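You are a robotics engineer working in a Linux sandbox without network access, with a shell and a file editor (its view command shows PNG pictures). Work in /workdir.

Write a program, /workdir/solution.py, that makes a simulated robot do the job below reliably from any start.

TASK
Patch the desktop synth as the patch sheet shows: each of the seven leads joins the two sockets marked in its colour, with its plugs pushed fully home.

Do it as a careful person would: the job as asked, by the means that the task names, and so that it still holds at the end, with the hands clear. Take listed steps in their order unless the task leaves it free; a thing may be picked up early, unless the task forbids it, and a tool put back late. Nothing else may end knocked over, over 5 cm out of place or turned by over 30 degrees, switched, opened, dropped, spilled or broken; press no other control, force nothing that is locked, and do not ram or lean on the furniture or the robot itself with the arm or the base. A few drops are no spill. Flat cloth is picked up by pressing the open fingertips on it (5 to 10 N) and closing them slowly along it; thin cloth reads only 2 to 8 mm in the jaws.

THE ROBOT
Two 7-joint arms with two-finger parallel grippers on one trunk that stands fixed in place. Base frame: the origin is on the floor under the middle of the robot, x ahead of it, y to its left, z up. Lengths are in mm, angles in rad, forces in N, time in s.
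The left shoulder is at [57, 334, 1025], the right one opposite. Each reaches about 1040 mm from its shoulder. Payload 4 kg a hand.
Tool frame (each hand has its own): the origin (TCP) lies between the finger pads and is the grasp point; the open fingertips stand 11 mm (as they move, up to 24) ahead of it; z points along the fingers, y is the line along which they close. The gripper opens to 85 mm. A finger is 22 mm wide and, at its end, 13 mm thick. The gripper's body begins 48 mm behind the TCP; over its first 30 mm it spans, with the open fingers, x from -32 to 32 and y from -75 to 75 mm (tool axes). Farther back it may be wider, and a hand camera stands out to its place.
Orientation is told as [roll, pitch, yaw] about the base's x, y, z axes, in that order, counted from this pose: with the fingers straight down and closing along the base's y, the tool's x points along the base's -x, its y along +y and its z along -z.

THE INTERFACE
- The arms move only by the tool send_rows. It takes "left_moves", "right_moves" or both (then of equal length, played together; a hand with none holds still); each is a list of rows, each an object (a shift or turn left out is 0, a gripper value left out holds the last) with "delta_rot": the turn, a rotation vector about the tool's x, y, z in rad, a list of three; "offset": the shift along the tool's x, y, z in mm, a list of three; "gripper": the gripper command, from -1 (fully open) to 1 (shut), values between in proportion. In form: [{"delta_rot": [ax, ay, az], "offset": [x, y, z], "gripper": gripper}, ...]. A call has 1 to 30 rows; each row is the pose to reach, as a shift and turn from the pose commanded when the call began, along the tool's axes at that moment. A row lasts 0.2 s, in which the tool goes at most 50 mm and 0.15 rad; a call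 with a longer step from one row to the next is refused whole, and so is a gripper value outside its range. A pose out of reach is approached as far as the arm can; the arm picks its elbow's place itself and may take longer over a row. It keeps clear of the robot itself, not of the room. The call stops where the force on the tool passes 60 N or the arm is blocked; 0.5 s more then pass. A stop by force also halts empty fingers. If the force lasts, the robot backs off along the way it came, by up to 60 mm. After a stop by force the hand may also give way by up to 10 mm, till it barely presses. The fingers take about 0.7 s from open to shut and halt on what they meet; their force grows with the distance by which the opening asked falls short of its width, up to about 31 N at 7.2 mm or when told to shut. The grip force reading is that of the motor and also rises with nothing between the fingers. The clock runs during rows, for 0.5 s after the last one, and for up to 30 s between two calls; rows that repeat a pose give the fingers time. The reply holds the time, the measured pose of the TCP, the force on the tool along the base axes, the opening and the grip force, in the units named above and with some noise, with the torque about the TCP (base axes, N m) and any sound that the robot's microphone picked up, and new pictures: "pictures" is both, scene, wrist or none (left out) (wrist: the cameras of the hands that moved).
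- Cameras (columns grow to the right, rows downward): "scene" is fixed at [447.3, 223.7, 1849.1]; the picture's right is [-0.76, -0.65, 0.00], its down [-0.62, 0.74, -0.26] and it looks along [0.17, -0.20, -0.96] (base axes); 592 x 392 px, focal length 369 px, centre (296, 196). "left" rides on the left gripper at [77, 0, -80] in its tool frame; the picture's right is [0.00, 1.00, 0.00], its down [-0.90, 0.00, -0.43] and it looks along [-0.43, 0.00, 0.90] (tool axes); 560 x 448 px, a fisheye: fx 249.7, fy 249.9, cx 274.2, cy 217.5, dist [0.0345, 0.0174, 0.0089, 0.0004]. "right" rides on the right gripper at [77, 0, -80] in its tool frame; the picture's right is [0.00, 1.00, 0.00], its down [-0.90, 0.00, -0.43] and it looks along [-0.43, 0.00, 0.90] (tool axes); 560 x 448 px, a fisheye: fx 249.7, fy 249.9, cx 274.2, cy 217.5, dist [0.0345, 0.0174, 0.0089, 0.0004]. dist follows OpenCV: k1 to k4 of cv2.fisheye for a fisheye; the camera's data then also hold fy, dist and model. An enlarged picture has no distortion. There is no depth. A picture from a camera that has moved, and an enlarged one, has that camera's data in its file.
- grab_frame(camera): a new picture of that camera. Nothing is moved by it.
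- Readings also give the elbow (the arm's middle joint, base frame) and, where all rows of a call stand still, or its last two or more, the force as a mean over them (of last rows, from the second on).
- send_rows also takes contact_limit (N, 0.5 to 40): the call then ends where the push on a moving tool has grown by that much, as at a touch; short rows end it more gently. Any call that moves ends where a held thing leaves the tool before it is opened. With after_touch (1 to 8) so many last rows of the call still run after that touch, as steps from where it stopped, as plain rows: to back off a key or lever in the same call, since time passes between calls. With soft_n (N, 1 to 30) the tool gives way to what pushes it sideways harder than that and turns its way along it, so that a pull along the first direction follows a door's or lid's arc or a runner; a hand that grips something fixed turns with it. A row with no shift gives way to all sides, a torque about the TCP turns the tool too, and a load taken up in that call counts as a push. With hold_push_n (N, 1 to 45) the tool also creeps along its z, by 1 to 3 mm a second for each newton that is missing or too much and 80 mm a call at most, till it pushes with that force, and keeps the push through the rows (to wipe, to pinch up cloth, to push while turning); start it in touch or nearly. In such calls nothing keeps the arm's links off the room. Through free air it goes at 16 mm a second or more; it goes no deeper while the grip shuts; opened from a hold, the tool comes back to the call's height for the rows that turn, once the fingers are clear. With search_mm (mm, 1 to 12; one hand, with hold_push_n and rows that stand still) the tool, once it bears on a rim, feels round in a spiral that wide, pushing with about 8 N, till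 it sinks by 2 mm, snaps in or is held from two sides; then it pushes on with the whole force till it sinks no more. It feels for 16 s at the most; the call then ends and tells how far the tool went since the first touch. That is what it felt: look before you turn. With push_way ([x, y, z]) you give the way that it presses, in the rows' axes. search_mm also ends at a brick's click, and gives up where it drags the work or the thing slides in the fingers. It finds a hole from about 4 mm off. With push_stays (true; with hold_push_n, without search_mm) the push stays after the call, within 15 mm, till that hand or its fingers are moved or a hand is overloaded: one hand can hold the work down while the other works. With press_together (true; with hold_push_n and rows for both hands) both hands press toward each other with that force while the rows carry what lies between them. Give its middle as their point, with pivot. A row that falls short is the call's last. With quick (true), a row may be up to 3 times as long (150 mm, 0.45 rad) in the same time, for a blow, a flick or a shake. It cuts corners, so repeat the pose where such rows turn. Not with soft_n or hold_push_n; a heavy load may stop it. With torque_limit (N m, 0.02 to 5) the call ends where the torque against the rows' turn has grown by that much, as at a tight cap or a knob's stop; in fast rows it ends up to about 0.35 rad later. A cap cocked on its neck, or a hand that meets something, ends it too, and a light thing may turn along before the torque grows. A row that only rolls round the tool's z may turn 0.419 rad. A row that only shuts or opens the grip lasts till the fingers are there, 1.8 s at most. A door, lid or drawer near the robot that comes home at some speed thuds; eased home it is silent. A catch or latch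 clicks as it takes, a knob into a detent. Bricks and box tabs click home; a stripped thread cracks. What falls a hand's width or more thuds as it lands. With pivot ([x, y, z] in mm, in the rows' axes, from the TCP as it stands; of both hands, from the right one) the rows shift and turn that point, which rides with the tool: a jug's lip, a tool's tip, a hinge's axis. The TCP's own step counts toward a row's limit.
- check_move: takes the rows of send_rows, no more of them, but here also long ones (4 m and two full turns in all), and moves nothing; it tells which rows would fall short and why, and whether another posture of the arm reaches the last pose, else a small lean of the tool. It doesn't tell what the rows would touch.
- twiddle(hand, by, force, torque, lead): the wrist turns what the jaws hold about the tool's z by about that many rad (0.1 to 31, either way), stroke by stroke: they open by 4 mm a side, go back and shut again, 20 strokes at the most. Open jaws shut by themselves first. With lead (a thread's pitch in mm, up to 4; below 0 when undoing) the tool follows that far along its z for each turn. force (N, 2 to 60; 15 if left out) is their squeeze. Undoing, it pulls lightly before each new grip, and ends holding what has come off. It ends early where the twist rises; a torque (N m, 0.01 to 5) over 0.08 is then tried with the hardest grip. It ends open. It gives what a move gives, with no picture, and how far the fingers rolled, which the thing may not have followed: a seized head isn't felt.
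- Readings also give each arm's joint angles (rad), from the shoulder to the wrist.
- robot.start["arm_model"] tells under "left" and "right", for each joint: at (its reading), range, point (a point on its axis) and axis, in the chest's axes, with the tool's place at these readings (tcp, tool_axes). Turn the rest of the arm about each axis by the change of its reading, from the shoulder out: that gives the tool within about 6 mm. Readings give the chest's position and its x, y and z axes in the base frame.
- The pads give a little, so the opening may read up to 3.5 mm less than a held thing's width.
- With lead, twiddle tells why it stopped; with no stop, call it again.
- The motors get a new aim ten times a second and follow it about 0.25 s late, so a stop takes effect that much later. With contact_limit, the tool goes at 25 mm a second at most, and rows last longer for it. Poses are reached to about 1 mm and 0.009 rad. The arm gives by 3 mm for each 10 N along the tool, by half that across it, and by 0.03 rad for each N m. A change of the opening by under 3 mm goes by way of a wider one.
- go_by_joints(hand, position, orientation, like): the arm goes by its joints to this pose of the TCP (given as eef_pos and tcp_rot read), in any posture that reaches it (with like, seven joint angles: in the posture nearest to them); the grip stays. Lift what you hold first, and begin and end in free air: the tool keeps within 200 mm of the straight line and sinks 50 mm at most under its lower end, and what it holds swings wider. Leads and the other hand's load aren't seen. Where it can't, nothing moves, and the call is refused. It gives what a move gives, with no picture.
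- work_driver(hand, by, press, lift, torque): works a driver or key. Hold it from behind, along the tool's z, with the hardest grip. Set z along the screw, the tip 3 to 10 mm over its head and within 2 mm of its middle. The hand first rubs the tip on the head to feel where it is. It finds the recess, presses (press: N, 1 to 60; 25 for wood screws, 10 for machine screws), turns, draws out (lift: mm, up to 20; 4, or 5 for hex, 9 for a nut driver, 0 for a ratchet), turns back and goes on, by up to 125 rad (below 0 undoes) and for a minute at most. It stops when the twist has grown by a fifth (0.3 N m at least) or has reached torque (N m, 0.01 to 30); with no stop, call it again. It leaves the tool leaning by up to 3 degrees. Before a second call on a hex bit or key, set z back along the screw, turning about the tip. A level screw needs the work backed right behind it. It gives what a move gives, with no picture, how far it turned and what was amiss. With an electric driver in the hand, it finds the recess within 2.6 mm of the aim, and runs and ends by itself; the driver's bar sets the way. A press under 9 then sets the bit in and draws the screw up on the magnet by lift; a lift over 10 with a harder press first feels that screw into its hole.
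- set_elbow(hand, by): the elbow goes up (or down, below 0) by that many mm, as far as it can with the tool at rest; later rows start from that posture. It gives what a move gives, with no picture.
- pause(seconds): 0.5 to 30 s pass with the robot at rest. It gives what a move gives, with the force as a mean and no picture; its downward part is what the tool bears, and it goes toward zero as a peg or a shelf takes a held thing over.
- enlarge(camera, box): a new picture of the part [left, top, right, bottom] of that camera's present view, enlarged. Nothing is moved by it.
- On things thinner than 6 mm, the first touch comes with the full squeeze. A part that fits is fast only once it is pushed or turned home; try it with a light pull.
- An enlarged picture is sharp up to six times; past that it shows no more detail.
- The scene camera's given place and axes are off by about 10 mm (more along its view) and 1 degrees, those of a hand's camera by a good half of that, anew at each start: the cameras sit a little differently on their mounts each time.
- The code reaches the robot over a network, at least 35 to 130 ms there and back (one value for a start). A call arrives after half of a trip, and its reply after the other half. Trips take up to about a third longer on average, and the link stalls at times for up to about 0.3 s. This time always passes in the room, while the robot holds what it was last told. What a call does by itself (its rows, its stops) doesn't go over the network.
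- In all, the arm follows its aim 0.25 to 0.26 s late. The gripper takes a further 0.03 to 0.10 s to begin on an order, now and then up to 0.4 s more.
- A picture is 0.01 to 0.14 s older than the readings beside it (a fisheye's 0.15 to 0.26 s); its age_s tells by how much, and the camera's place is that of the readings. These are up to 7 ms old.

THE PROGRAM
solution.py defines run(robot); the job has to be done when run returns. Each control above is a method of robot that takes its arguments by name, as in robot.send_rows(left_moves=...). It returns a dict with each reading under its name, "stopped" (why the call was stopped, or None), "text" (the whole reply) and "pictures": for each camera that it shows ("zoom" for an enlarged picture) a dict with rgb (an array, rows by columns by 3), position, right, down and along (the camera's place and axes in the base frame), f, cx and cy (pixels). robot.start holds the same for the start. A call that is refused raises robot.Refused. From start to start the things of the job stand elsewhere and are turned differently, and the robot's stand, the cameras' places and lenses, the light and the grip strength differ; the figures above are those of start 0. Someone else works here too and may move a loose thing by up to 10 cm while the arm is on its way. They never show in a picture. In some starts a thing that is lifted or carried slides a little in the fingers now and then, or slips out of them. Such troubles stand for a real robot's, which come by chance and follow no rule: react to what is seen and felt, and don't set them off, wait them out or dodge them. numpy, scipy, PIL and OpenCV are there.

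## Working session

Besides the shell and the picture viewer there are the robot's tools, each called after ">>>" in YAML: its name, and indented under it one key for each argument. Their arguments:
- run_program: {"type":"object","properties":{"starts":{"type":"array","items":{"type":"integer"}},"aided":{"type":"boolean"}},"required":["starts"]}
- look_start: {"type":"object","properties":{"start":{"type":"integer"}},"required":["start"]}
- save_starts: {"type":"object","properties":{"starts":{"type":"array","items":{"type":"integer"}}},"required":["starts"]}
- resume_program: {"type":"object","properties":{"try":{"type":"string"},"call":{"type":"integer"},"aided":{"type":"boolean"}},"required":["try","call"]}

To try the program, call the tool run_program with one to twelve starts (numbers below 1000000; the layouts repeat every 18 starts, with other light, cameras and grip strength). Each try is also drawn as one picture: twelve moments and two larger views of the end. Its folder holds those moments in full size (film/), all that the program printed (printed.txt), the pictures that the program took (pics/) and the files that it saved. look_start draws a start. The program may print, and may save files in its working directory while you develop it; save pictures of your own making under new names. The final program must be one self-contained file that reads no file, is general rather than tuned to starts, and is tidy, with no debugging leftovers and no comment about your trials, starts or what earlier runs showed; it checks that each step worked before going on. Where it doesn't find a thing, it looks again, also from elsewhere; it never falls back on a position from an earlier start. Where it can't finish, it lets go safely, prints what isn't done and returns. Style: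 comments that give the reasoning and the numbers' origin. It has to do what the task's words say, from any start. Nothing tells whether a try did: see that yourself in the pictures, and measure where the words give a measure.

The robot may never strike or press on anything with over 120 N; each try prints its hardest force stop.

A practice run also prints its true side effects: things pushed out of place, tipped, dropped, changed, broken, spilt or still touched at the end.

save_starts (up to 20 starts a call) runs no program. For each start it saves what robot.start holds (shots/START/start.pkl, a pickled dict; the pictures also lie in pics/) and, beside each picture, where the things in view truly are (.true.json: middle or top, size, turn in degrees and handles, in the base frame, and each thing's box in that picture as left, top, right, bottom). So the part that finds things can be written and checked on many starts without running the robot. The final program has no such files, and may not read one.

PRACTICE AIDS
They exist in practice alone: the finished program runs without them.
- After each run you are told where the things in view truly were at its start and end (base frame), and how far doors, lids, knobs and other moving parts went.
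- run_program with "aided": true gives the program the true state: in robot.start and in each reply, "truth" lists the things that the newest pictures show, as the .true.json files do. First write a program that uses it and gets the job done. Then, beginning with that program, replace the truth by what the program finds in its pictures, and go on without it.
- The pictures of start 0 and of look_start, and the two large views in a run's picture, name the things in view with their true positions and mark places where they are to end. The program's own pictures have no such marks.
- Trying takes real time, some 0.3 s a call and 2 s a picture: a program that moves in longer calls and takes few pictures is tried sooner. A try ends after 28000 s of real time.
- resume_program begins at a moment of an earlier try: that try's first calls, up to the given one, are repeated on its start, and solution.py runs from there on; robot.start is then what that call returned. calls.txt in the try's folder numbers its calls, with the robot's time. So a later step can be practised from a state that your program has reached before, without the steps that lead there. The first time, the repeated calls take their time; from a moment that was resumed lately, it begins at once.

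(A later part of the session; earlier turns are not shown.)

```bash
cd /workdir && ls dev runs && wc -l dev/*.py solution.py && cat dev/b.sh
```

```text
dev:
b.sh
cam0.py
dbg.py
e1.py
e2.py
e3.py
e4.py
e5.py
e6.py
e7.py
kin0.py
lib0.py
mont.py
p1_base.py
p2_arm.py
p3_view.py
p4_plug.py
p4b_sheet.py
p5_move.py
p6_survey.py
p7_hand.py
p7_job.py
p7_old.py
p8_job.py
pl.py
t1.py
t10.py
t11.py
t12.py
t13.py
t14.py
t15.py
t2.py
t3.py
t4.py
t5.py
t6.py
t7.py
t8.py
t9.py
tl.py
vis0.py

runs:
002_start0
003_start0
004_start0
004_start13
004_start15
004_start16
005_start0
006_start0
007_start12
007_start3
007_start8
008_start12
008_start3
009_start3
010_start12
    37 dev/cam0.py
    35 dev/dbg.py
    23 dev/e1.py
    22 dev/e2.py
    25 dev/e3.py
   112 dev/e4.py
     9 dev/e5.py
    14 dev/e6.py
    24 dev/e7.py
    45 dev/kin0.py
    51 dev/lib0.py
    13 dev/mont.py
    68 dev/p1_base.py
   139 dev/p2_arm.py
   152 dev/p3_view.py
   235 dev/p4_plug.py
    61 dev/p4b_sheet.py
   223 dev/p5_move.py
   147 dev/p6_survey.py
   311 dev/p7_hand.py
   325 dev/p7_job.py
   325 dev/p7_old.py
   250 dev/p8_job.py
     5 dev/pl.py
    18 dev/t1.py
    22 dev/t10.py
    16 dev/t11.py
     9 dev/t12.py
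    17 dev/t13.py
     9 dev/t14.py
    24 dev/t15.py
     6 dev/t2.py
    21 dev/t3.py
    10 dev/t4.py
    17 dev/t5.py
    10 dev/t6.py
    27 dev/t7.py
    17 dev/t8.py
    20 dev/t9.py
    22 dev/tl.py
    51 dev/vis0.py
  1645 solution.py
  4612 total
#!/bin/bash
cd /workdir/dev; cat p1_base.py p2_arm.py p3_view.py p4_plug.py p4b_sheet.py p5_move.py p6_survey.py "$@" > ../solution.py; python -m py_compile ../solution.py
```

```bash
cd /workdir && cat dev/p1_base.py dev/p2_arm.py dev/p3_view.py
```

```text
import itertools

import cv2
import numpy as np
from scipy import ndimage
from scipy.optimize import least_squares
from scipy.spatial.transform import Rotation

HANDS = ("left", "right")
OTHER = {"left": "right", "right": "left"}
SIDE = {"left": 1.0, "right": -1.0}
UP = np.array([0.0, 0.0, 1.0])
TOOL_ZERO = np.diag([-1.0, 1.0, -1.0])     # tool axes at roll = pitch = yaw = 0

# Sizes of the things, in mm, measured in close-up pictures.
PITCH, ROW_GAP = 40.0, 46.0                # grid of the sockets
PANEL_HEIGHT = 55.0                        # socket rings above the desk
SYNTH_BOX = (-55.0, 112.0, 182.0, 0.0)     # front, back, half width and top, from the grid's middle
SHEET_BOX = (118.0, 400.0, 260.0, 280.0)   # the space behind the synth in which the sheet stands
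DESK_GUESS = 740.0                         # desk height; only a seed, the panel is measured


class Trouble(Exception):
    """A step did not work; the message says what was seen or felt."""


# --------------------------------------------------------------------------- geometry

def unit(v):
    v = np.asarray(v, float)
    return v / (np.linalg.norm(v, axis=-1, keepdims=True) + 1e-12)


def turn(rotvec):
    return Rotation.from_rotvec(np.asarray(rotvec, float)).as_matrix()


def rotvec(R):
    return Rotation.from_matrix(R).as_rotvec()


def level(angle):
    """Horizontal unit vector with this heading."""
    return np.array([np.cos(angle), np.sin(angle), 0.0])


def tool_axes(lean, heading, roll=0.0):
    """Fingers leaning from straight down toward `heading` (degrees), camera on the near side."""
    lean, heading, roll = np.radians([lean, heading, roll])
    return turn(heading * UP) @ turn([0, -lean, 0]) @ TOOL_ZERO @ turn(roll * UP)


def swing(a, b):
    """Smallest rotation that takes direction a to direction b."""
    axis = np.cross(a, b)
    return turn(unit(axis) * np.arctan2(np.linalg.norm(axis), np.dot(a, b)))


def corners(centre, *half):
    return np.asarray(centre, float) + np.array(list(itertools.product((-1, 1), repeat=3))) * half


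def socket_grid(pose, scale=1.0):
    """The 16 sockets for a synth pose (x, y, z, yaw): 1 to 8 (back row), then A to H."""
    local = [[(0.5 - row) * ROW_GAP, (3.5 - col) * PITCH, 0.0] for row in (0, 1) for col in range(8)]
    return scale * np.array(local) @ turn(pose[3] * UP).T + pose[:3]


# --------------------------------------------------------------------------- arm model

# Balls (x, y, z, radius; tool frame) that cover the hand behind the fingertips:
# knuckles, gripper body, cameras and wrist.
HAND_BALLS = np.array([
    [0, 30, -20, 18], [0, -30, -20, 18], [0, 46, -55, 22], [0, -46, -55, 22],
    [0, 0, -78, 38], [0, 0, -118, 44], [0, 0, -160, 46], [0, 0, -205, 46], [0, 0, -255, 48],
    [77, 0, -88, 24], [56, 26, -150, 24], [56, -26, -150, 24]], float)
ARM_RADII = np.array([62.0, 50, 48, 48, 50, 66, 52, 52, 52])     # wrist ... elbow ... upper arm
RADII = np.r_[HAND_BALLS[:, 3], ARM_RADII]


def about(axis, angles):
    """Rotation matrices about a coordinate axis."""
    i, j = (axis + 1) % 3, (axis + 2) % 3
    R = np.tile(np.eye(3), (len(angles), 1, 1))
    R[:, i, i] = R[:, j, j] = np.cos(angles)
    R[:, j, i], R[:, i, j] = np.sin(angles), -np.sin(angles)
    return R


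def zyz(R):
    return (np.arctan2(R[..., 1, 2], R[..., 0, 2]), np.arccos(np.clip(R[..., 2, 2], -1, 1)),
            np.arctan2(R[..., 2, 1], -R[..., 2, 0]))


class Arm:
    """The arm as a ball-hinge-ball chain. That is within 20 mm of the real one, which is
    enough to choose a posture and to keep the links off the room."""

    def __init__(self, model, chest):
        points, axes = np.array(model["point"]), unit(model["axis"])
        R, upright = np.eye(3), []
        for axis, reading in zip(axes, model["at"]):     # undo the readings: the arm stands upright
            upright.append(R @ axis)
            R = R @ turn(-reading * axis)
        self.signs = np.sign([a[2 - i % 2] for i, a in enumerate(upright)])
        self.mount = Rotation.from_matrix(R @ np.array(model["tool_axes"]).T).as_matrix()
        self.limits = np.array(model["range"])
        self.shoulder = points[1] + chest
        self.upper = np.linalg.norm(points[3] - points[1])
        self.fore = np.linalg.norm(points[5] - points[3])
        self.hand = np.linalg.norm(model["tcp"] - points[5])

    def forward(self, q):
        """Elbow, wrist, TCP and tool axes for rows of joint angles."""
        t = (np.atleast_2d(q) * self.signs).T
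        R = about(2, t[0]) @ about(1, t[1]) @ about(2, t[2])
        elbow = self.shoulder + self.upper * R[..., 2]
        R = R @ about(1, t[3])
        wrist = elbow + self.fore * R[..., 2]
        R = R @ about(2, t[4]) @ about(1, t[5]) @ about(2, t[6])
        return elbow, wrist, wrist + self.hand * R[..., 2], R @ self.mount

    def balls(self, q):
        elbow, wrist, p, R = self.forward(q)
        links = [wrist + (elbow - wrist) * k for k in np.linspace(0, 1, 6)]
        links += [elbow + (self.shoulder - elbow) * k for k in (0.2, 0.4, 0.6)]
        hand = p[:, None] + HAND_BALLS[:, :3] @ R.transpose(0, 2, 1)
        return np.concatenate([hand, np.stack(links, 1)], 1)

    def postures(self, p, R):
        """Joint angles that reach a pose, one row for each swivel of the raised elbow."""
        reach = p - self.hand * R[:, 2] - self.shoulder
        d = np.linalg.norm(reach)
        if not 300 < d < self.upper + self.fore - 6:
            return np.zeros((0, 7))
        n = reach / d
        ahead = (d * d + self.upper ** 2 - self.fore ** 2) / (2 * d)
        high = unit(UP - n * n[2])
        swivel = np.radians(np.arange(-80, 81, 5.0))[:, None]
        out = np.cos(swivel) * high + np.sin(swivel) * np.cross(n, high)
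        upper = unit(ahead * n + np.sqrt(self.upper ** 2 - ahead ** 2) * out)
        fore = unit(reach - self.upper * upper)
        hinge = unit(np.cross(upper, fore))
        first = np.stack([np.cross(hinge, upper), hinge, upper], -1)
        bend = np.arccos(np.clip(np.sum(upper * fore, 1), -1, 1))
        rest = (first @ about(1, bend)).transpose(0, 2, 1) @ R @ self.mount.T
        q = np.column_stack([*zyz(first), bend, *zyz(rest)]) * self.signs
        flipped = q * [1, 1, 1, 1, 1, -1, 1] - np.pi * np.sign(q) * [0, 0, 0, 0, 1, 0, 1]
        q = np.concatenate([q, flipped])                 # the wrist can be bent either way
        return q[self.slack(q).min(1) > 0.1]

    def track(self, q, p, R):
        """The postures on a straight move to a pose, for rows of starting postures. The robot
        spends the least joint motion on such a move, so its elbow drifts."""
        _, _, p0, R0 = self.forward(q)
        shift, spin = p - p0, rotvec(R @ R0.transpose(0, 2, 1))
        count = int(3 + np.linalg.norm(shift[0]) / 15 + np.linalg.norm(spin[0]) / 0.1)
        nudges, path = np.vstack([np.zeros(7), 1e-4 * np.eye(7)]), []
        for k in np.arange(1, count + 1) / count:
            _, _, ps, Rs = self.forward((q[:, None] + nudges).reshape(-1, 7))
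            E = np.repeat(turn(k * spin) @ R0, 8, 0) @ Rs.transpose(0, 2, 1)
            miss = np.hstack([(np.repeat(p0 + k * shift, 8, 0) - ps) / 1000,
                              (E - E.transpose(0, 2, 1))[:, [2, 0, 1], [1, 2, 0]] / 2]).reshape(-1, 8, 6)
            J = (miss[:, :1] - miss[:, 1:]) / 1e-4
            q = q + (J @ np.linalg.solve(J.transpose(0, 2, 1) @ J + 1e-5 * np.eye(6), miss[:, 0, :, None]))[..., 0]
            path.append(q)

    def slack(self, q):
        return np.minimum(q - self.limits[:, 0], self.limits[:, 1] - q)

    def strain(self, q):
        """Grows near joint ends, near stretched or lined-up joints and with a twisted upper arm."""
        slack = self.slack(q)
        return (np.sum(2 * np.maximum(0, 0.5 - slack) ** 2 + 30 * np.maximum(0, 0.1 - slack), 1)
                + 3 * np.maximum(0, 0.55 - abs(q[:, 5])) ** 2 + 6 * np.maximum(0, 0.45 - abs(q[:, 1])) ** 2
                + 0.08 * q[:, 2] ** 2 + 0.03 * q[:, 4] ** 2)


class Room:
    """What the arms have to keep clear of. The first values are cautious stand-ins that
    the survey replaces."""

    def __init__(self):
        self.desk = DESK_GUESS
        self.front = 480.0                 # x of the desk's near edge
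        self.walls = [-440.0, 900.0]       # y of the desk's right and left end
        self.synth = None                  # x, y, z, yaw of the socket grid

    def to_synth(self, P):
        return (P - self.synth[:3]) @ turn(self.synth[3] * UP)

    def box_distance(self, P, box):
        front, back, half, top = box
        x, y, z = np.moveaxis(self.to_synth(P), -1, 0)
        gaps = np.stack([np.maximum(front - x, x - back), abs(y) - half, z - top])
        return np.linalg.norm(np.maximum(gaps, 0), axis=0) + np.minimum(gaps.max(0), 0)

    def distance(self, P):
        x, y, z = np.moveaxis(P, -1, 0)
        gaps = [np.hypot(np.maximum(self.front - x, 0), np.maximum(z - self.desk, 0)),
                y - self.walls[0], self.walls[1] - y]
        if self.synth is not None:
            gaps += [self.box_distance(P, SYNTH_BOX), self.box_distance(P, SHEET_BOX)]
        return np.min(gaps, axis=0)


# --------------------------------------------------------------------------- pictures

# A hand camera's nominal place and axes (columns: right, down, along) in the tool frame.
CAMERA_AT = np.array([77.0, 0.0, -80.0])
CAMERA_AXES = np.array([[0, -0.9024, -0.4309], [1, 0, 0], [0, -0.4309, 0.9024]])


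class Mount:
    """What has been learnt about one camera: how it really sits, and its colour cast."""

    def __init__(self):
        self.error = np.zeros(6)           # shift (mm) and turn (1/100 rad) in the camera's axes
        self.cast = np.zeros(2)            # what a grey thing reads in `chroma`


class View:
    """One picture with its camera; pixel middles are at whole numbers."""

    def __init__(self, data, mount):
        self.rgb, self.mount, self.colours = data["rgb"], mount, {}
        self.given_at = np.asarray(data["position"], float)
        self.given_axes = Rotation.from_matrix(
            np.column_stack([data["right"], data["down"], data["along"]])).as_matrix()
        self.f = np.array([data["f"], data.get("fy", data["f"])])
        self.centre = np.array([data["cx"], data["cy"]]) - 0.5
        self.dist = data.get("dist")
        self.update()

    def update(self):
        self.at = self.given_at + self.given_axes @ self.mount.error[:3]
        self.axes = self.given_axes @ turn(self.mount.error[3:] / 100)

    def tool_pose(self):
        R = self.given_axes @ Rotation.from_matrix(CAMERA_AXES).as_matrix().T
        return self.given_at - R @ CAMERA_AT, R

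    def project(self, P):
        d = (np.asarray(P, float) - self.at) @ self.axes
        if self.dist is None:
            return self.centre + self.f * d[..., :2] / np.maximum(d[..., 2:], 1e-3)
        angle = np.arctan2(np.hypot(d[..., :1], d[..., 1:2]), d[..., 2:])
        bent = angle * (1 + sum(k * angle ** (2 * i + 2) for i, k in enumerate(self.dist)))
        return self.centre + self.f * bent * unit(d[..., :2])

    def rays(self, uv):
        """Lines of sight of an enlarged (undistorted) picture."""
        xy = (np.asarray(uv, float) - self.centre) / self.f
        return unit(np.concatenate([xy, np.ones_like(xy[..., :1])], -1)) @ self.axes.T

    def on_level(self, uv, z):
        d = self.rays(uv)
        return self.at + d * (z - self.at[2]) / d[..., 2:]

    def sees(self, P, border=2):
        uv = self.project(P)
        return np.all((uv > border) & (uv < np.array(self.rgb.shape[1::-1]) - 1 - border), -1)

    def sample(self, image, P):
        """Values of `image` (laid out like the picture) at a 2-D array of points."""
        uv = np.clip(self.project(P), -10, 1e4).astype(np.float32)
        return cv2.remap(image, uv[..., 0], uv[..., 1], cv2.INTER_LINEAR)

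    def log_grey(self):
        return np.log(self.rgb.astype(np.float32).mean(-1) + 12)


def level_grid(x0, x1, y0, y1, z, step):
    x, y = np.meshgrid(np.arange(x0, x1, step), np.arange(y0, y1, step), indexing="ij")
    return np.stack([x, y, np.full_like(x, z, dtype=float)], -1)


def camera_pose(target, distance, R, above=0.0):
    """TCP from which the camera has `target` that far away, `above` rad over its axis."""
    sight = R @ CAMERA_AXES @ [0, -np.sin(above), np.cos(above)]
    return np.asarray(target, float) - distance * sight - R @ CAMERA_AT


# --------------------------------------------------------------------------- the sockets

def find_sockets(view, z, region):
    """Best match of the 2 x 8 grid of bright rings: (score from 0 to 1, the 16 places)."""
    points = level_grid(*region, z, 1.0)
    grey = view.sample(view.log_grey(), points)
    radius = np.hypot(*np.mgrid[-11:12, -11:12])
    ring = np.clip(np.minimum(radius - 3.2, 8.6 - radius), 0, 1).astype(np.float32)
    match = cv2.matchTemplate(np.pad(grey, 11, mode="edge"), ring, cv2.TM_CCOEFF_NORMED)
    match = np.clip(np.nan_to_num(match), 0, 1) ** 2 * view.sees(points, 8)
    match = cv2.GaussianBlur(cv2.dilate(match, np.ones((3, 3))), (0, 0), 1.0)
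    (rows, cols), pad = match.shape, 180
    padded, best = np.pad(match, pad), (-1.0, None)
    for yaw in np.radians(np.arange(-25, 26)):
        for scale in np.arange(0.92, 1.09, 0.02):      # an uncalibrated camera misjudges the height
            steps = np.round(socket_grid(np.array([0, 0, 0, yaw]), scale)[:, :2]).astype(int) + pad
            total = sum(padded[a:a + rows:2, b:b + cols:2] for a, b in steps) / 16
            if total.max() > best[0]:
                i, j = np.unravel_index(total.argmax(), total.shape)
                best = (total.max(), socket_grid(np.r_[points[2 * i, 2 * j], yaw], scale))
    return best


def ring_pixel(view, grey, guess):
    """Middle of the socket ring near `guess`, from its outer edge; None if it is hidden."""
    angles = np.arange(40) * np.pi / 20
    spokes = np.column_stack([np.cos(angles), np.sin(angles), np.zeros(40)])
    terms = np.column_stack([spokes[:, :2], np.ones(40)])
    middle = np.array(guess, float)
    for near, far in ((5, 12), (6, 10.5), (6.5, 10)):
        radii = np.arange(near, far, 0.125)
        points = middle + spokes[:, None] * radii[:, None]
        if not view.sees(points).all():
            return None
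        fall = -ndimage.gaussian_filter1d(view.sample(grey, points), 4, order=1, mode="nearest")
        peak = fall.argmax(1)
        weight = np.clip(fall.max(1) / 0.02, 0, 1) * (peak > 0) * (peak < len(radii) - 1)
        if (weight > 0.5).sum() < 26:
            return None
        w = weight
        for _ in range(4):
            fit = np.linalg.lstsq(terms * w[:, None], radii[peak] * w, rcond=None)[0]
            miss = radii[peak] - terms @ fit
            w = weight / np.hypot(1, miss / 0.3)
        middle[:2] += fit[:2]
    return view.project(middle) if np.median(abs(miss)) < 0.3 and 7.3 < fit[2] < 8.9 else None


def ring_pixels(view, guesses):
    grey = view.log_grey()
    found = {i: ring_pixel(view, grey, guess) for i, guess in enumerate(guesses)}
    return {i: uv for i, uv in found.items() if uv is not None}


def adjust(sightings, synth, mounts):
    """Fit the synth's pose and the cameras' mounting errors to all sightings of rings."""
    # Priors: a mount is off by some 6 mm and 0.01 rad; a ring is measured to 0.3 mm, but the
    # rings of one picture share the error of the arm's pose, so they count for less.
    prior = np.tile([0.12, 0.12, 0.12, 0.7, 0.7, 0.7], len(mounts))

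    def misses(x):
        for k, mount in enumerate(mounts):
            mount.error = x[4 + 6 * k:10 + 6 * k].copy()
        grid, out = socket_grid(x[:4]), [x[4:] * prior]
        for view, rings in sightings:
            view.update()
            seen = view.on_level(list(rings.values()), x[2])
            out.append((seen - grid[list(rings)])[:, :2].ravel())
        return np.concatenate(out)

    start = np.concatenate([synth] + [mount.error for mount in mounts])
    x = least_squares(misses, start, loss="soft_l1", f_scale=0.6).x
    return x[:4], np.sqrt(np.mean(misses(x)[len(prior):] ** 2))
```

```bash
cd /workdir && cat dev/p4_plug.py dev/p4b_sheet.py
```

```text
# --------------------------------------------------------------------------- colours

# Each colour as a line from pale (with a highlight on it) to deep, in log(R/G), log(G/B).
# The desk's wood is the reference that takes a camera's colour cast out.
WOOD = np.array([0.22, 0.26])
TINTS = {"red": ((0.55, 0.03), (1.4, 0.0)), "yellow": ((0.12, 0.70), (0.2, 2.2)),
         "white": ((0.02, 0.02), (-0.04, -0.08)), "green": ((-0.42, 0.34), (-1.2, 0.75)),
         "blue": ((-0.16, -0.38), (-0.7, -0.9)), "orange": ((0.47, 0.56), (0.68, 1.25)),
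         "purple": ((0.25, -0.45), (0.65, -1.15)), "wood": ((0.17, 0.20), (0.30, 0.35))}
COLOURS = [name for name in TINTS if name != "wood"]


def chroma(rgb):
    logs = np.log(np.asarray(rgb, np.float32) + 6)
    return logs[..., :2] - logs[..., 1:]


def colour_cast(view, desk_points):
    tint = chroma(view.sample(view.rgb, desk_points))[view.sees(desk_points)]
    return np.median(tint[tint.min(1) > 0.08], axis=0) - WOOD


def tint_gaps(tint):
    """Distance from each entry of TINTS, stacked along a new first axis."""
    gaps = []
    for pale, deep in np.float32(list(TINTS.values())):
        line = deep - pale
        share = np.clip((tint - pale) @ line / (line @ line), 0, 1)
        gaps.append(np.linalg.norm(tint - pale - share[..., None] * line, axis=-1))
    return np.array(gaps)


def colour_map(view, colour):
    """For each pixel, from 0 to 1: how surely it has this colour."""
    if not view.colours:
        smooth = cv2.GaussianBlur(view.rgb.astype(np.float32), (0, 0), 1.0)
        gaps = tint_gaps(chroma(smooth) - view.mount.cast.astype(np.float32))
        weights = np.exp((gaps.min(0) - gaps) / 0.04)
        view.colours = dict(zip(TINTS, weights / weights.sum(0)))
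        # White is a grey that is brighter than the wood around it.
        grey = np.log(smooth.mean(-1) + 12)
        wood = view.colours["wood"] + 1e-4
        around = cv2.blur(grey * wood, (151, 151)) / cv2.blur(wood, (151, 151))
        view.colours["grey"] = view.colours["white"]
        view.colours["white"] = view.colours["grey"] * np.clip((grey - around + 0.2) / 0.3, 0, 1)
    return view.colours[colour]


# --------------------------------------------------------------------------- plugs

# A plug along its axis, from the shoulder that meets the socket: the pin's tip, and where the
# metal collar, the barrel and the conical strain relief end.
TIP, COLLAR, BARREL, RELIEF = 30.0, -4.0, -36.0, -46.0
MIDDLE = (COLLAR + BARREL) / 2
PIN_RADIUS, BARREL_RADIUS = 3.1, 7.0


class Plug:
    def __init__(self, at, way, score=0.0):
        self.at, self.way, self.score = np.array(at, float), unit(way), score

    def point(self, s):
        return self.at + np.multiply.outer(s, self.way)

    def box(self, margin):
        return np.concatenate([corners(self.point(s), margin, margin, margin) for s in (TIP, RELIEF)])

    def moved(self, R, shift=0.0):
        return Plug(R @ self.at + shift, R @ self.way, self.score)

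    def pointed(self, way):
        """The plug turned to this direction about the middle of its barrel."""
        return Plug(self.point(MIDDLE) - MIDDLE * unit(way), way, self.score)


def across(eye, at, way):
    """Unit vectors square to a plug: sideways in the picture, and toward the camera."""
    side = unit(np.cross(way, eye - at))
    return side, np.cross(side, way)


def plug_pattern(colour):
    """Sample points (along, sideways, toward the camera) with weights: the barrel and the start
    of the cable have the colour; what lies beside them and ahead of the barrel has not."""
    rows = []
    for along, sideways, radius, weight in (
            (np.arange(-34, -5, 4.0), (-5.2, -2, 2, 5.2), BARREL_RADIUS, 0.8),
            ((-40, -44, -49, -54), (-1, 1), 2.5, 0.2),
            (np.arange(-34, -5, 4.0), (-9.5, 9.5), 0, -0.7),
            ((-43, -47, -51), (-6.5, 6.5), 0, -0.35),
            ((4, 8, 12, 18), (-6, 6), 0, -0.35),
            ((36, 39, 42) if colour == "white" else (-2, 8, 12), (-1.5, 1.5), 7 if colour != "white" else 0, -0.3)):
        cells = list(itertools.product(along, sideways))
        rows += [(s, t, np.sqrt(max(radius ** 2 - t * t, 0)) if s < 0 else 0, weight / len(cells))
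                 for s, t in cells]
    return np.array(rows)[:, :3], np.array(rows)[:, 3]


def pattern_scores(view, colour, middles, ways):
    """How well plugs with these barrel middles and directions match, up to 1."""
    local, weights = plug_pattern(colour)
    local = local - [MIDDLE, 0, 0]
    axes = np.stack([ways, *across(view.at, middles, ways)], 1)
    return view.sample(colour_map(view, colour), middles[:, None] + local @ axes) @ weights


def find_plugs(view, colour, origin, normal, ways, allowed=None, depths=(0.0,)):
    """Plugs of one colour, best first. Their barrels are looked for in the plane through `origin`
    (or `depths` off it), pointing one of the `ways`; `allowed` tells which places may hold one."""
    share = colour_map(view, colour)
    scale = view.f[0] / np.linalg.norm(origin - view.at)           # pixels to the mm
    thick = ndimage.distance_transform_edt(cv2.GaussianBlur(share, (0, 0), 0.8 * scale) > 0.45)
    rows, cols = np.nonzero(thick[::2, ::2] > 2.0 * scale)
    thick, rays = thick[2 * rows, 2 * cols], view.rays(2 * np.column_stack([cols, rows]))
    reach = (origin - view.at) @ normal / (rays @ normal)
    places, thick = view.at + rays * reach[:, None], thick * reach / view.f[0]
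    keep = (reach > 0) & (thick > 3.4) & (thick < 13)             # wider than a cable, no broad thing
    if allowed is not None:
        keep &= allowed(places)
    places, thick, plugs = places[keep], thick[keep], []
    first, second = np.linalg.svd([normal])[2][1:]
    for _ in range(60):
        if not len(places):
            break
        seed = places[abs(thick - BARREL_RADIUS).argmin()]
        far = np.linalg.norm(places - seed, axis=1) > 11
        places, thick = places[far], thick[far]
        middle, options = seed, np.array(ways)
        for step, shifts in ((4.0, depths), (1.6, (0.0,)), (0.7, (0.0,))):
            middles = np.array([middle + step * (a * first + b * second) + c * unit(middle - view.at)
                                for a in range(-2, 3) for b in range(-2, 3) for c in shifts])
            scores = pattern_scores(view, colour, np.repeat(middles, len(options), 0),
                                    np.tile(options, (len(middles), 1)))
            i, j = divmod(scores.argmax(), len(options))
            middle, way = middles[i], options[j]
            options = np.array([turn(k * step * 0.015 * normal) @ way for k in range(-2, 3)])
            if scores.max() < 0.2:
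                break
        plugs.append(Plug(middle - way * MIDDLE, way, scores.max()))
    best = []
    for plug in sorted(plugs, key=lambda plug: -plug.score):
        barrel = view.project(plug.point([-32, -20, -8]))[:, None]
        if plug.score > 0.35 and all(np.linalg.norm(barrel - view.project(
                other.point(np.arange(RELIEF, 0, 4))), axis=-1).min() > 8 * scale for other in best):
            best.append(plug)
    return best


def white_way_round(view, plug):
    """A bright pin looks like a white cable, but it ends while the cable goes on."""
    middle = plug.point(BARREL / 2)
    spokes = turn(np.radians(np.arange(-45, 46, 1.5))[:, None] * UP) @ plug.way
    reach = np.array([[38], [43], [48]])[..., None] * spokes - BARREL / 2 * plug.way
    ahead, behind = (view.sample(colour_map(view, "white"), middle + sign * reach - 3 * UP).max(1).mean()
                     for sign in (1, -1))
    return Plug(plug.point(BARREL), -plug.way, plug.score) if ahead > behind + 0.25 else plug


def plug_edges(eye, at, way):
    """A plug's edges as seen from `eye`: rows of points, and the direction across each edge."""
    side, toward = across(eye, at, way)
    sight, gap = unit(eye - at), (eye - at) @ toward
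    steps, points, normals = np.linspace(0, 1, 7)[:, None], [], []
    for a, b, radius in ((-34, -27, BARREL_RADIUS), (-25, -18, BARREL_RADIUS), (-14, -11, BARREL_RADIUS),
                         (-10, -8, BARREL_RADIUS), (-7, -5, BARREL_RADIUS), (7, 16, PIN_RADIUS),
                         (17, 26, PIN_RADIUS), (-45, -41, 3.25 + 0.55 * steps)):
        lean = np.mean(radius) / gap
        for sign in (-1, 1):
            rim = radius * (sign * np.sqrt(1 - lean ** 2) * side + lean * toward)
            points.append(at + (a + (b - a) * steps) * way + rim)
            normals.append(sign * side)
    along = unit(way - sight * (sight @ way))
    # The barrel's end is told by its outline beside the relief: the far rim if seen from behind.
    rear = np.sign((eye - at) @ way - BARREL) * toward
    for s, radius, depth, angles in (
            (COLLAR, BARREL_RADIUS, toward, (steps - 0.5) * 1.4),
            (BARREL, BARREL_RADIUS, rear, np.sign(steps - 0.45) * 0.8 + (steps - 0.5) * 0.3),
            (TIP - PIN_RADIUS, PIN_RADIUS, along, (steps - 0.5) * 1.4)):
        points.append(at + s * way + radius * (np.sin(angles) * side + np.cos(angles) * depth))
        normals.append(along)
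    return np.array(points), np.array(normals)


def behind_fingers(eye, pose, points):
    """Which points the closed fingers of a hand at `pose` hide or shade, seen from `eye`."""
    p, R = pose
    eye, rays = (eye - p) @ R, (points - eye) @ R + 1e-9
    hidden = False
    for finger in ([[-12, 6.3, -60], [12, 21, 24]], [[-12, -21, -60], [12, -6.3, 24]]):
        shares = np.sort([(corner - eye) / rays for corner in finger], axis=0)
        hidden = hidden | (shares[0].max(-1) < np.minimum(shares[1].min(-1), 1))
    return hidden


def soften(misses):
    return np.sign(misses) * np.sqrt(np.log1p(misses ** 2))


def fit_plug(view, guess, prior, hidden=None):
    """Refine a plug's pose on its edges. `prior(at, way)` gives further misses, each divided by its
    spread; `hidden(points)` tells what cannot be seen. The score is the share of the edges that fit."""
    first, second = np.linalg.svd([guess.way])[2][1:]
    image = view.rgb.astype(np.float32)

    def pose(x):
        return guess.at + x[:3], unit(guess.way + (x[3] * first + x[4] * second) / 30)

    def edge_misses(x):
        uv = view.project(plug_edges(view.at, *pose(x))[0]).mean(1)
        return np.sum(uv * direction, 1) - wanted

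    x = np.zeros(5)
    for reach in (2.2, 1.2, 0.7, 0.5):
        offsets = np.arange(-2 * reach - 0.6, 2 * reach + 0.61, 0.1)
        points, normals = plug_edges(view.at, *pose(x))
        strips = points[:, :, None] + offsets[:, None] * normals[:, None, None]
        profile = view.sample(image, strips.reshape(-1, len(offsets), 3)).reshape(strips.shape).mean(1)
        slope = np.linalg.norm(ndimage.gaussian_filter1d(profile, 2.0, axis=1, order=1, mode="nearest"), axis=-1)
        peak = np.clip((slope * np.exp(-0.5 * (offsets / reach) ** 2)).argmax(1), 3, len(offsets) - 4)
        near = peak[:, None] + np.arange(-3, 4)
        power = np.take_along_axis(slope, near, 1)
        share = power - power.min(1, keepdims=True) + 1e-6
        middle = view.project(points).mean(1)
        step = view.project(points + normals[:, None]).mean(1) - middle
        direction = step / np.sum(step ** 2, 1, keepdims=True)             # pixels to mm across the edge
        wanted = np.sum(middle * direction, 1) + np.sum(offsets[near] * share, 1) / share.sum(1)
        shown = view.sees(points).all(1) & (True if hidden is None else hidden(points).mean(1) < 0.2)
        weight = np.clip(power.max(1) / 4, 0, 1) * shown
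        wide = max(1.5, 5 * reach - 2)     # an edge that is far off is another thing's and counts little
        x = least_squares(lambda x: np.r_[prior(*pose(x)), wide * soften(weight * edge_misses(x) / 0.1 / wide)], x).x
    plug = Plug(*pose(x), np.sum(np.sqrt(weight) * (abs(edge_misses(x)) < 0.24)) / max(shown.sum(), 7))
    plug.misses, plug.weights = edge_misses(x), weight  # log
    return plug


# --------------------------------------------------------------------------- the patch sheet

# Middles of the 16 discs on the sheet's grey diagram, as shares of its width and height.
DISCS = np.array([[0.0725 + 0.1221 * col, 0.305 + 0.39 * row] for row in (0, 1) for col in range(8)])


def outline_corners(outline):
    """Corners of a rounded four-sided outline, from lines fitted to its sides; None for other shapes."""
    quad = cv2.boxPoints(cv2.minAreaRect(outline))
    for _ in range(5):
        sides = np.roll(quad, -1, 0) - quad
        along = np.einsum("nki,ki->nk", outline[:, None] - quad, sides) / np.sum(sides ** 2, 1)
        gaps = abs(np.einsum("nki,ki->nk", outline[:, None] - quad, unit(sides)[:, ::-1] * [1, -1]))
        lines = []
        for k in range(4):
            points = outline[(gaps.argmin(1) == k) & (abs(along[:, k] - 0.5) < 0.4)]
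            if len(points) < 20:
                return None
            dx, dy, x, y = cv2.fitLine(points, cv2.DIST_L1, 0, 0.01, 0.01).ravel()
            lines.append([dy, -dx, dx * y - dy * x])
        meets = np.cross(np.roll(lines, 1, 0), lines)
        quad = meets[:, :2] / meets[:, 2:]
    return quad if np.percentile(gaps.min(1), 80) < 2 else None


def read_discs(view, quad):
    """{colour: its two sockets} from the diagram with these corners, or None if that makes no patch."""
    sight = view.rays(quad)
    left = np.argsort(-sight[:, 1] / sight[:, 0]).reshape(2, 2)
    order = [sorted(pair, key=lambda k: -sight[k, 2] / sight[k, 0]) for pair in left]
    square = np.float32([[0, 0], [0, 1], [1, 0], [1, 1]])
    homography = cv2.getPerspectiveTransform(square, np.float32(quad[np.ravel(order)]))
    spots = np.array([[a * 0.007, b * 0.018] for a in (-1, 0, 1) for b in (-1, 0, 1)])
    uv = cv2.perspectiveTransform(np.float32(DISCS[:, None] + spots), homography)
    shares = np.array([cv2.remap(colour_map(view, c), uv, None, cv2.INTER_LINEAR).mean(1) for c in COLOURS])
    patch = {c: np.nonzero(share > 0.5)[0].tolist() for c, share in zip(COLOURS, shares)}
    # An unused socket has a black middle; the white lead's discs are brighter than the field beside them.
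    grey, field = (cv2.remap(view.log_grey(), places, None, cv2.INTER_LINEAR) for places in (
        uv, cv2.perspectiveTransform(np.float32(DISCS[:, None] + spots + [0.05, 0]), homography)))
    plain = np.delete(shares, COLOURS.index("white"), 0).max(0) < 0.5
    patch["white"] = np.nonzero(plain & (np.median(grey, 1) > np.median(field) + 0.1))[0].tolist()
    return patch if all(len(pair) == 2 for pair in patch.values()) else None


def read_sheet(view):
    """The diagram is the darker field with the coloured discs, framed by white paper."""
    grey = cv2.GaussianBlur(view.log_grey(), (0, 0), 0.7)
    coloured = sum(colour_map(view, c) for c in COLOURS if c != "white") > 0.5
    for limit in np.arange(np.percentile(grey, 25), grey.max(), 0.04):
        dark = cv2.morphologyEx(np.uint8((grey < limit) | coloured), cv2.MORPH_OPEN, np.ones((5, 5)))
        labels, count = ndimage.label(dark)
        for label in np.nonzero(np.bincount(labels[coloured], minlength=count + 1)[1:] > 400)[0] + 1:
            outline = max(cv2.findContours(np.uint8(labels == label), cv2.RETR_EXTERNAL,
                                           cv2.CHAIN_APPROX_NONE)[0], key=len)
            quad = outline_corners(np.float32(outline[:, 0]))
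            patch = None if quad is None else read_discs(view, quad)
            if patch:
                return patch
    return None
```

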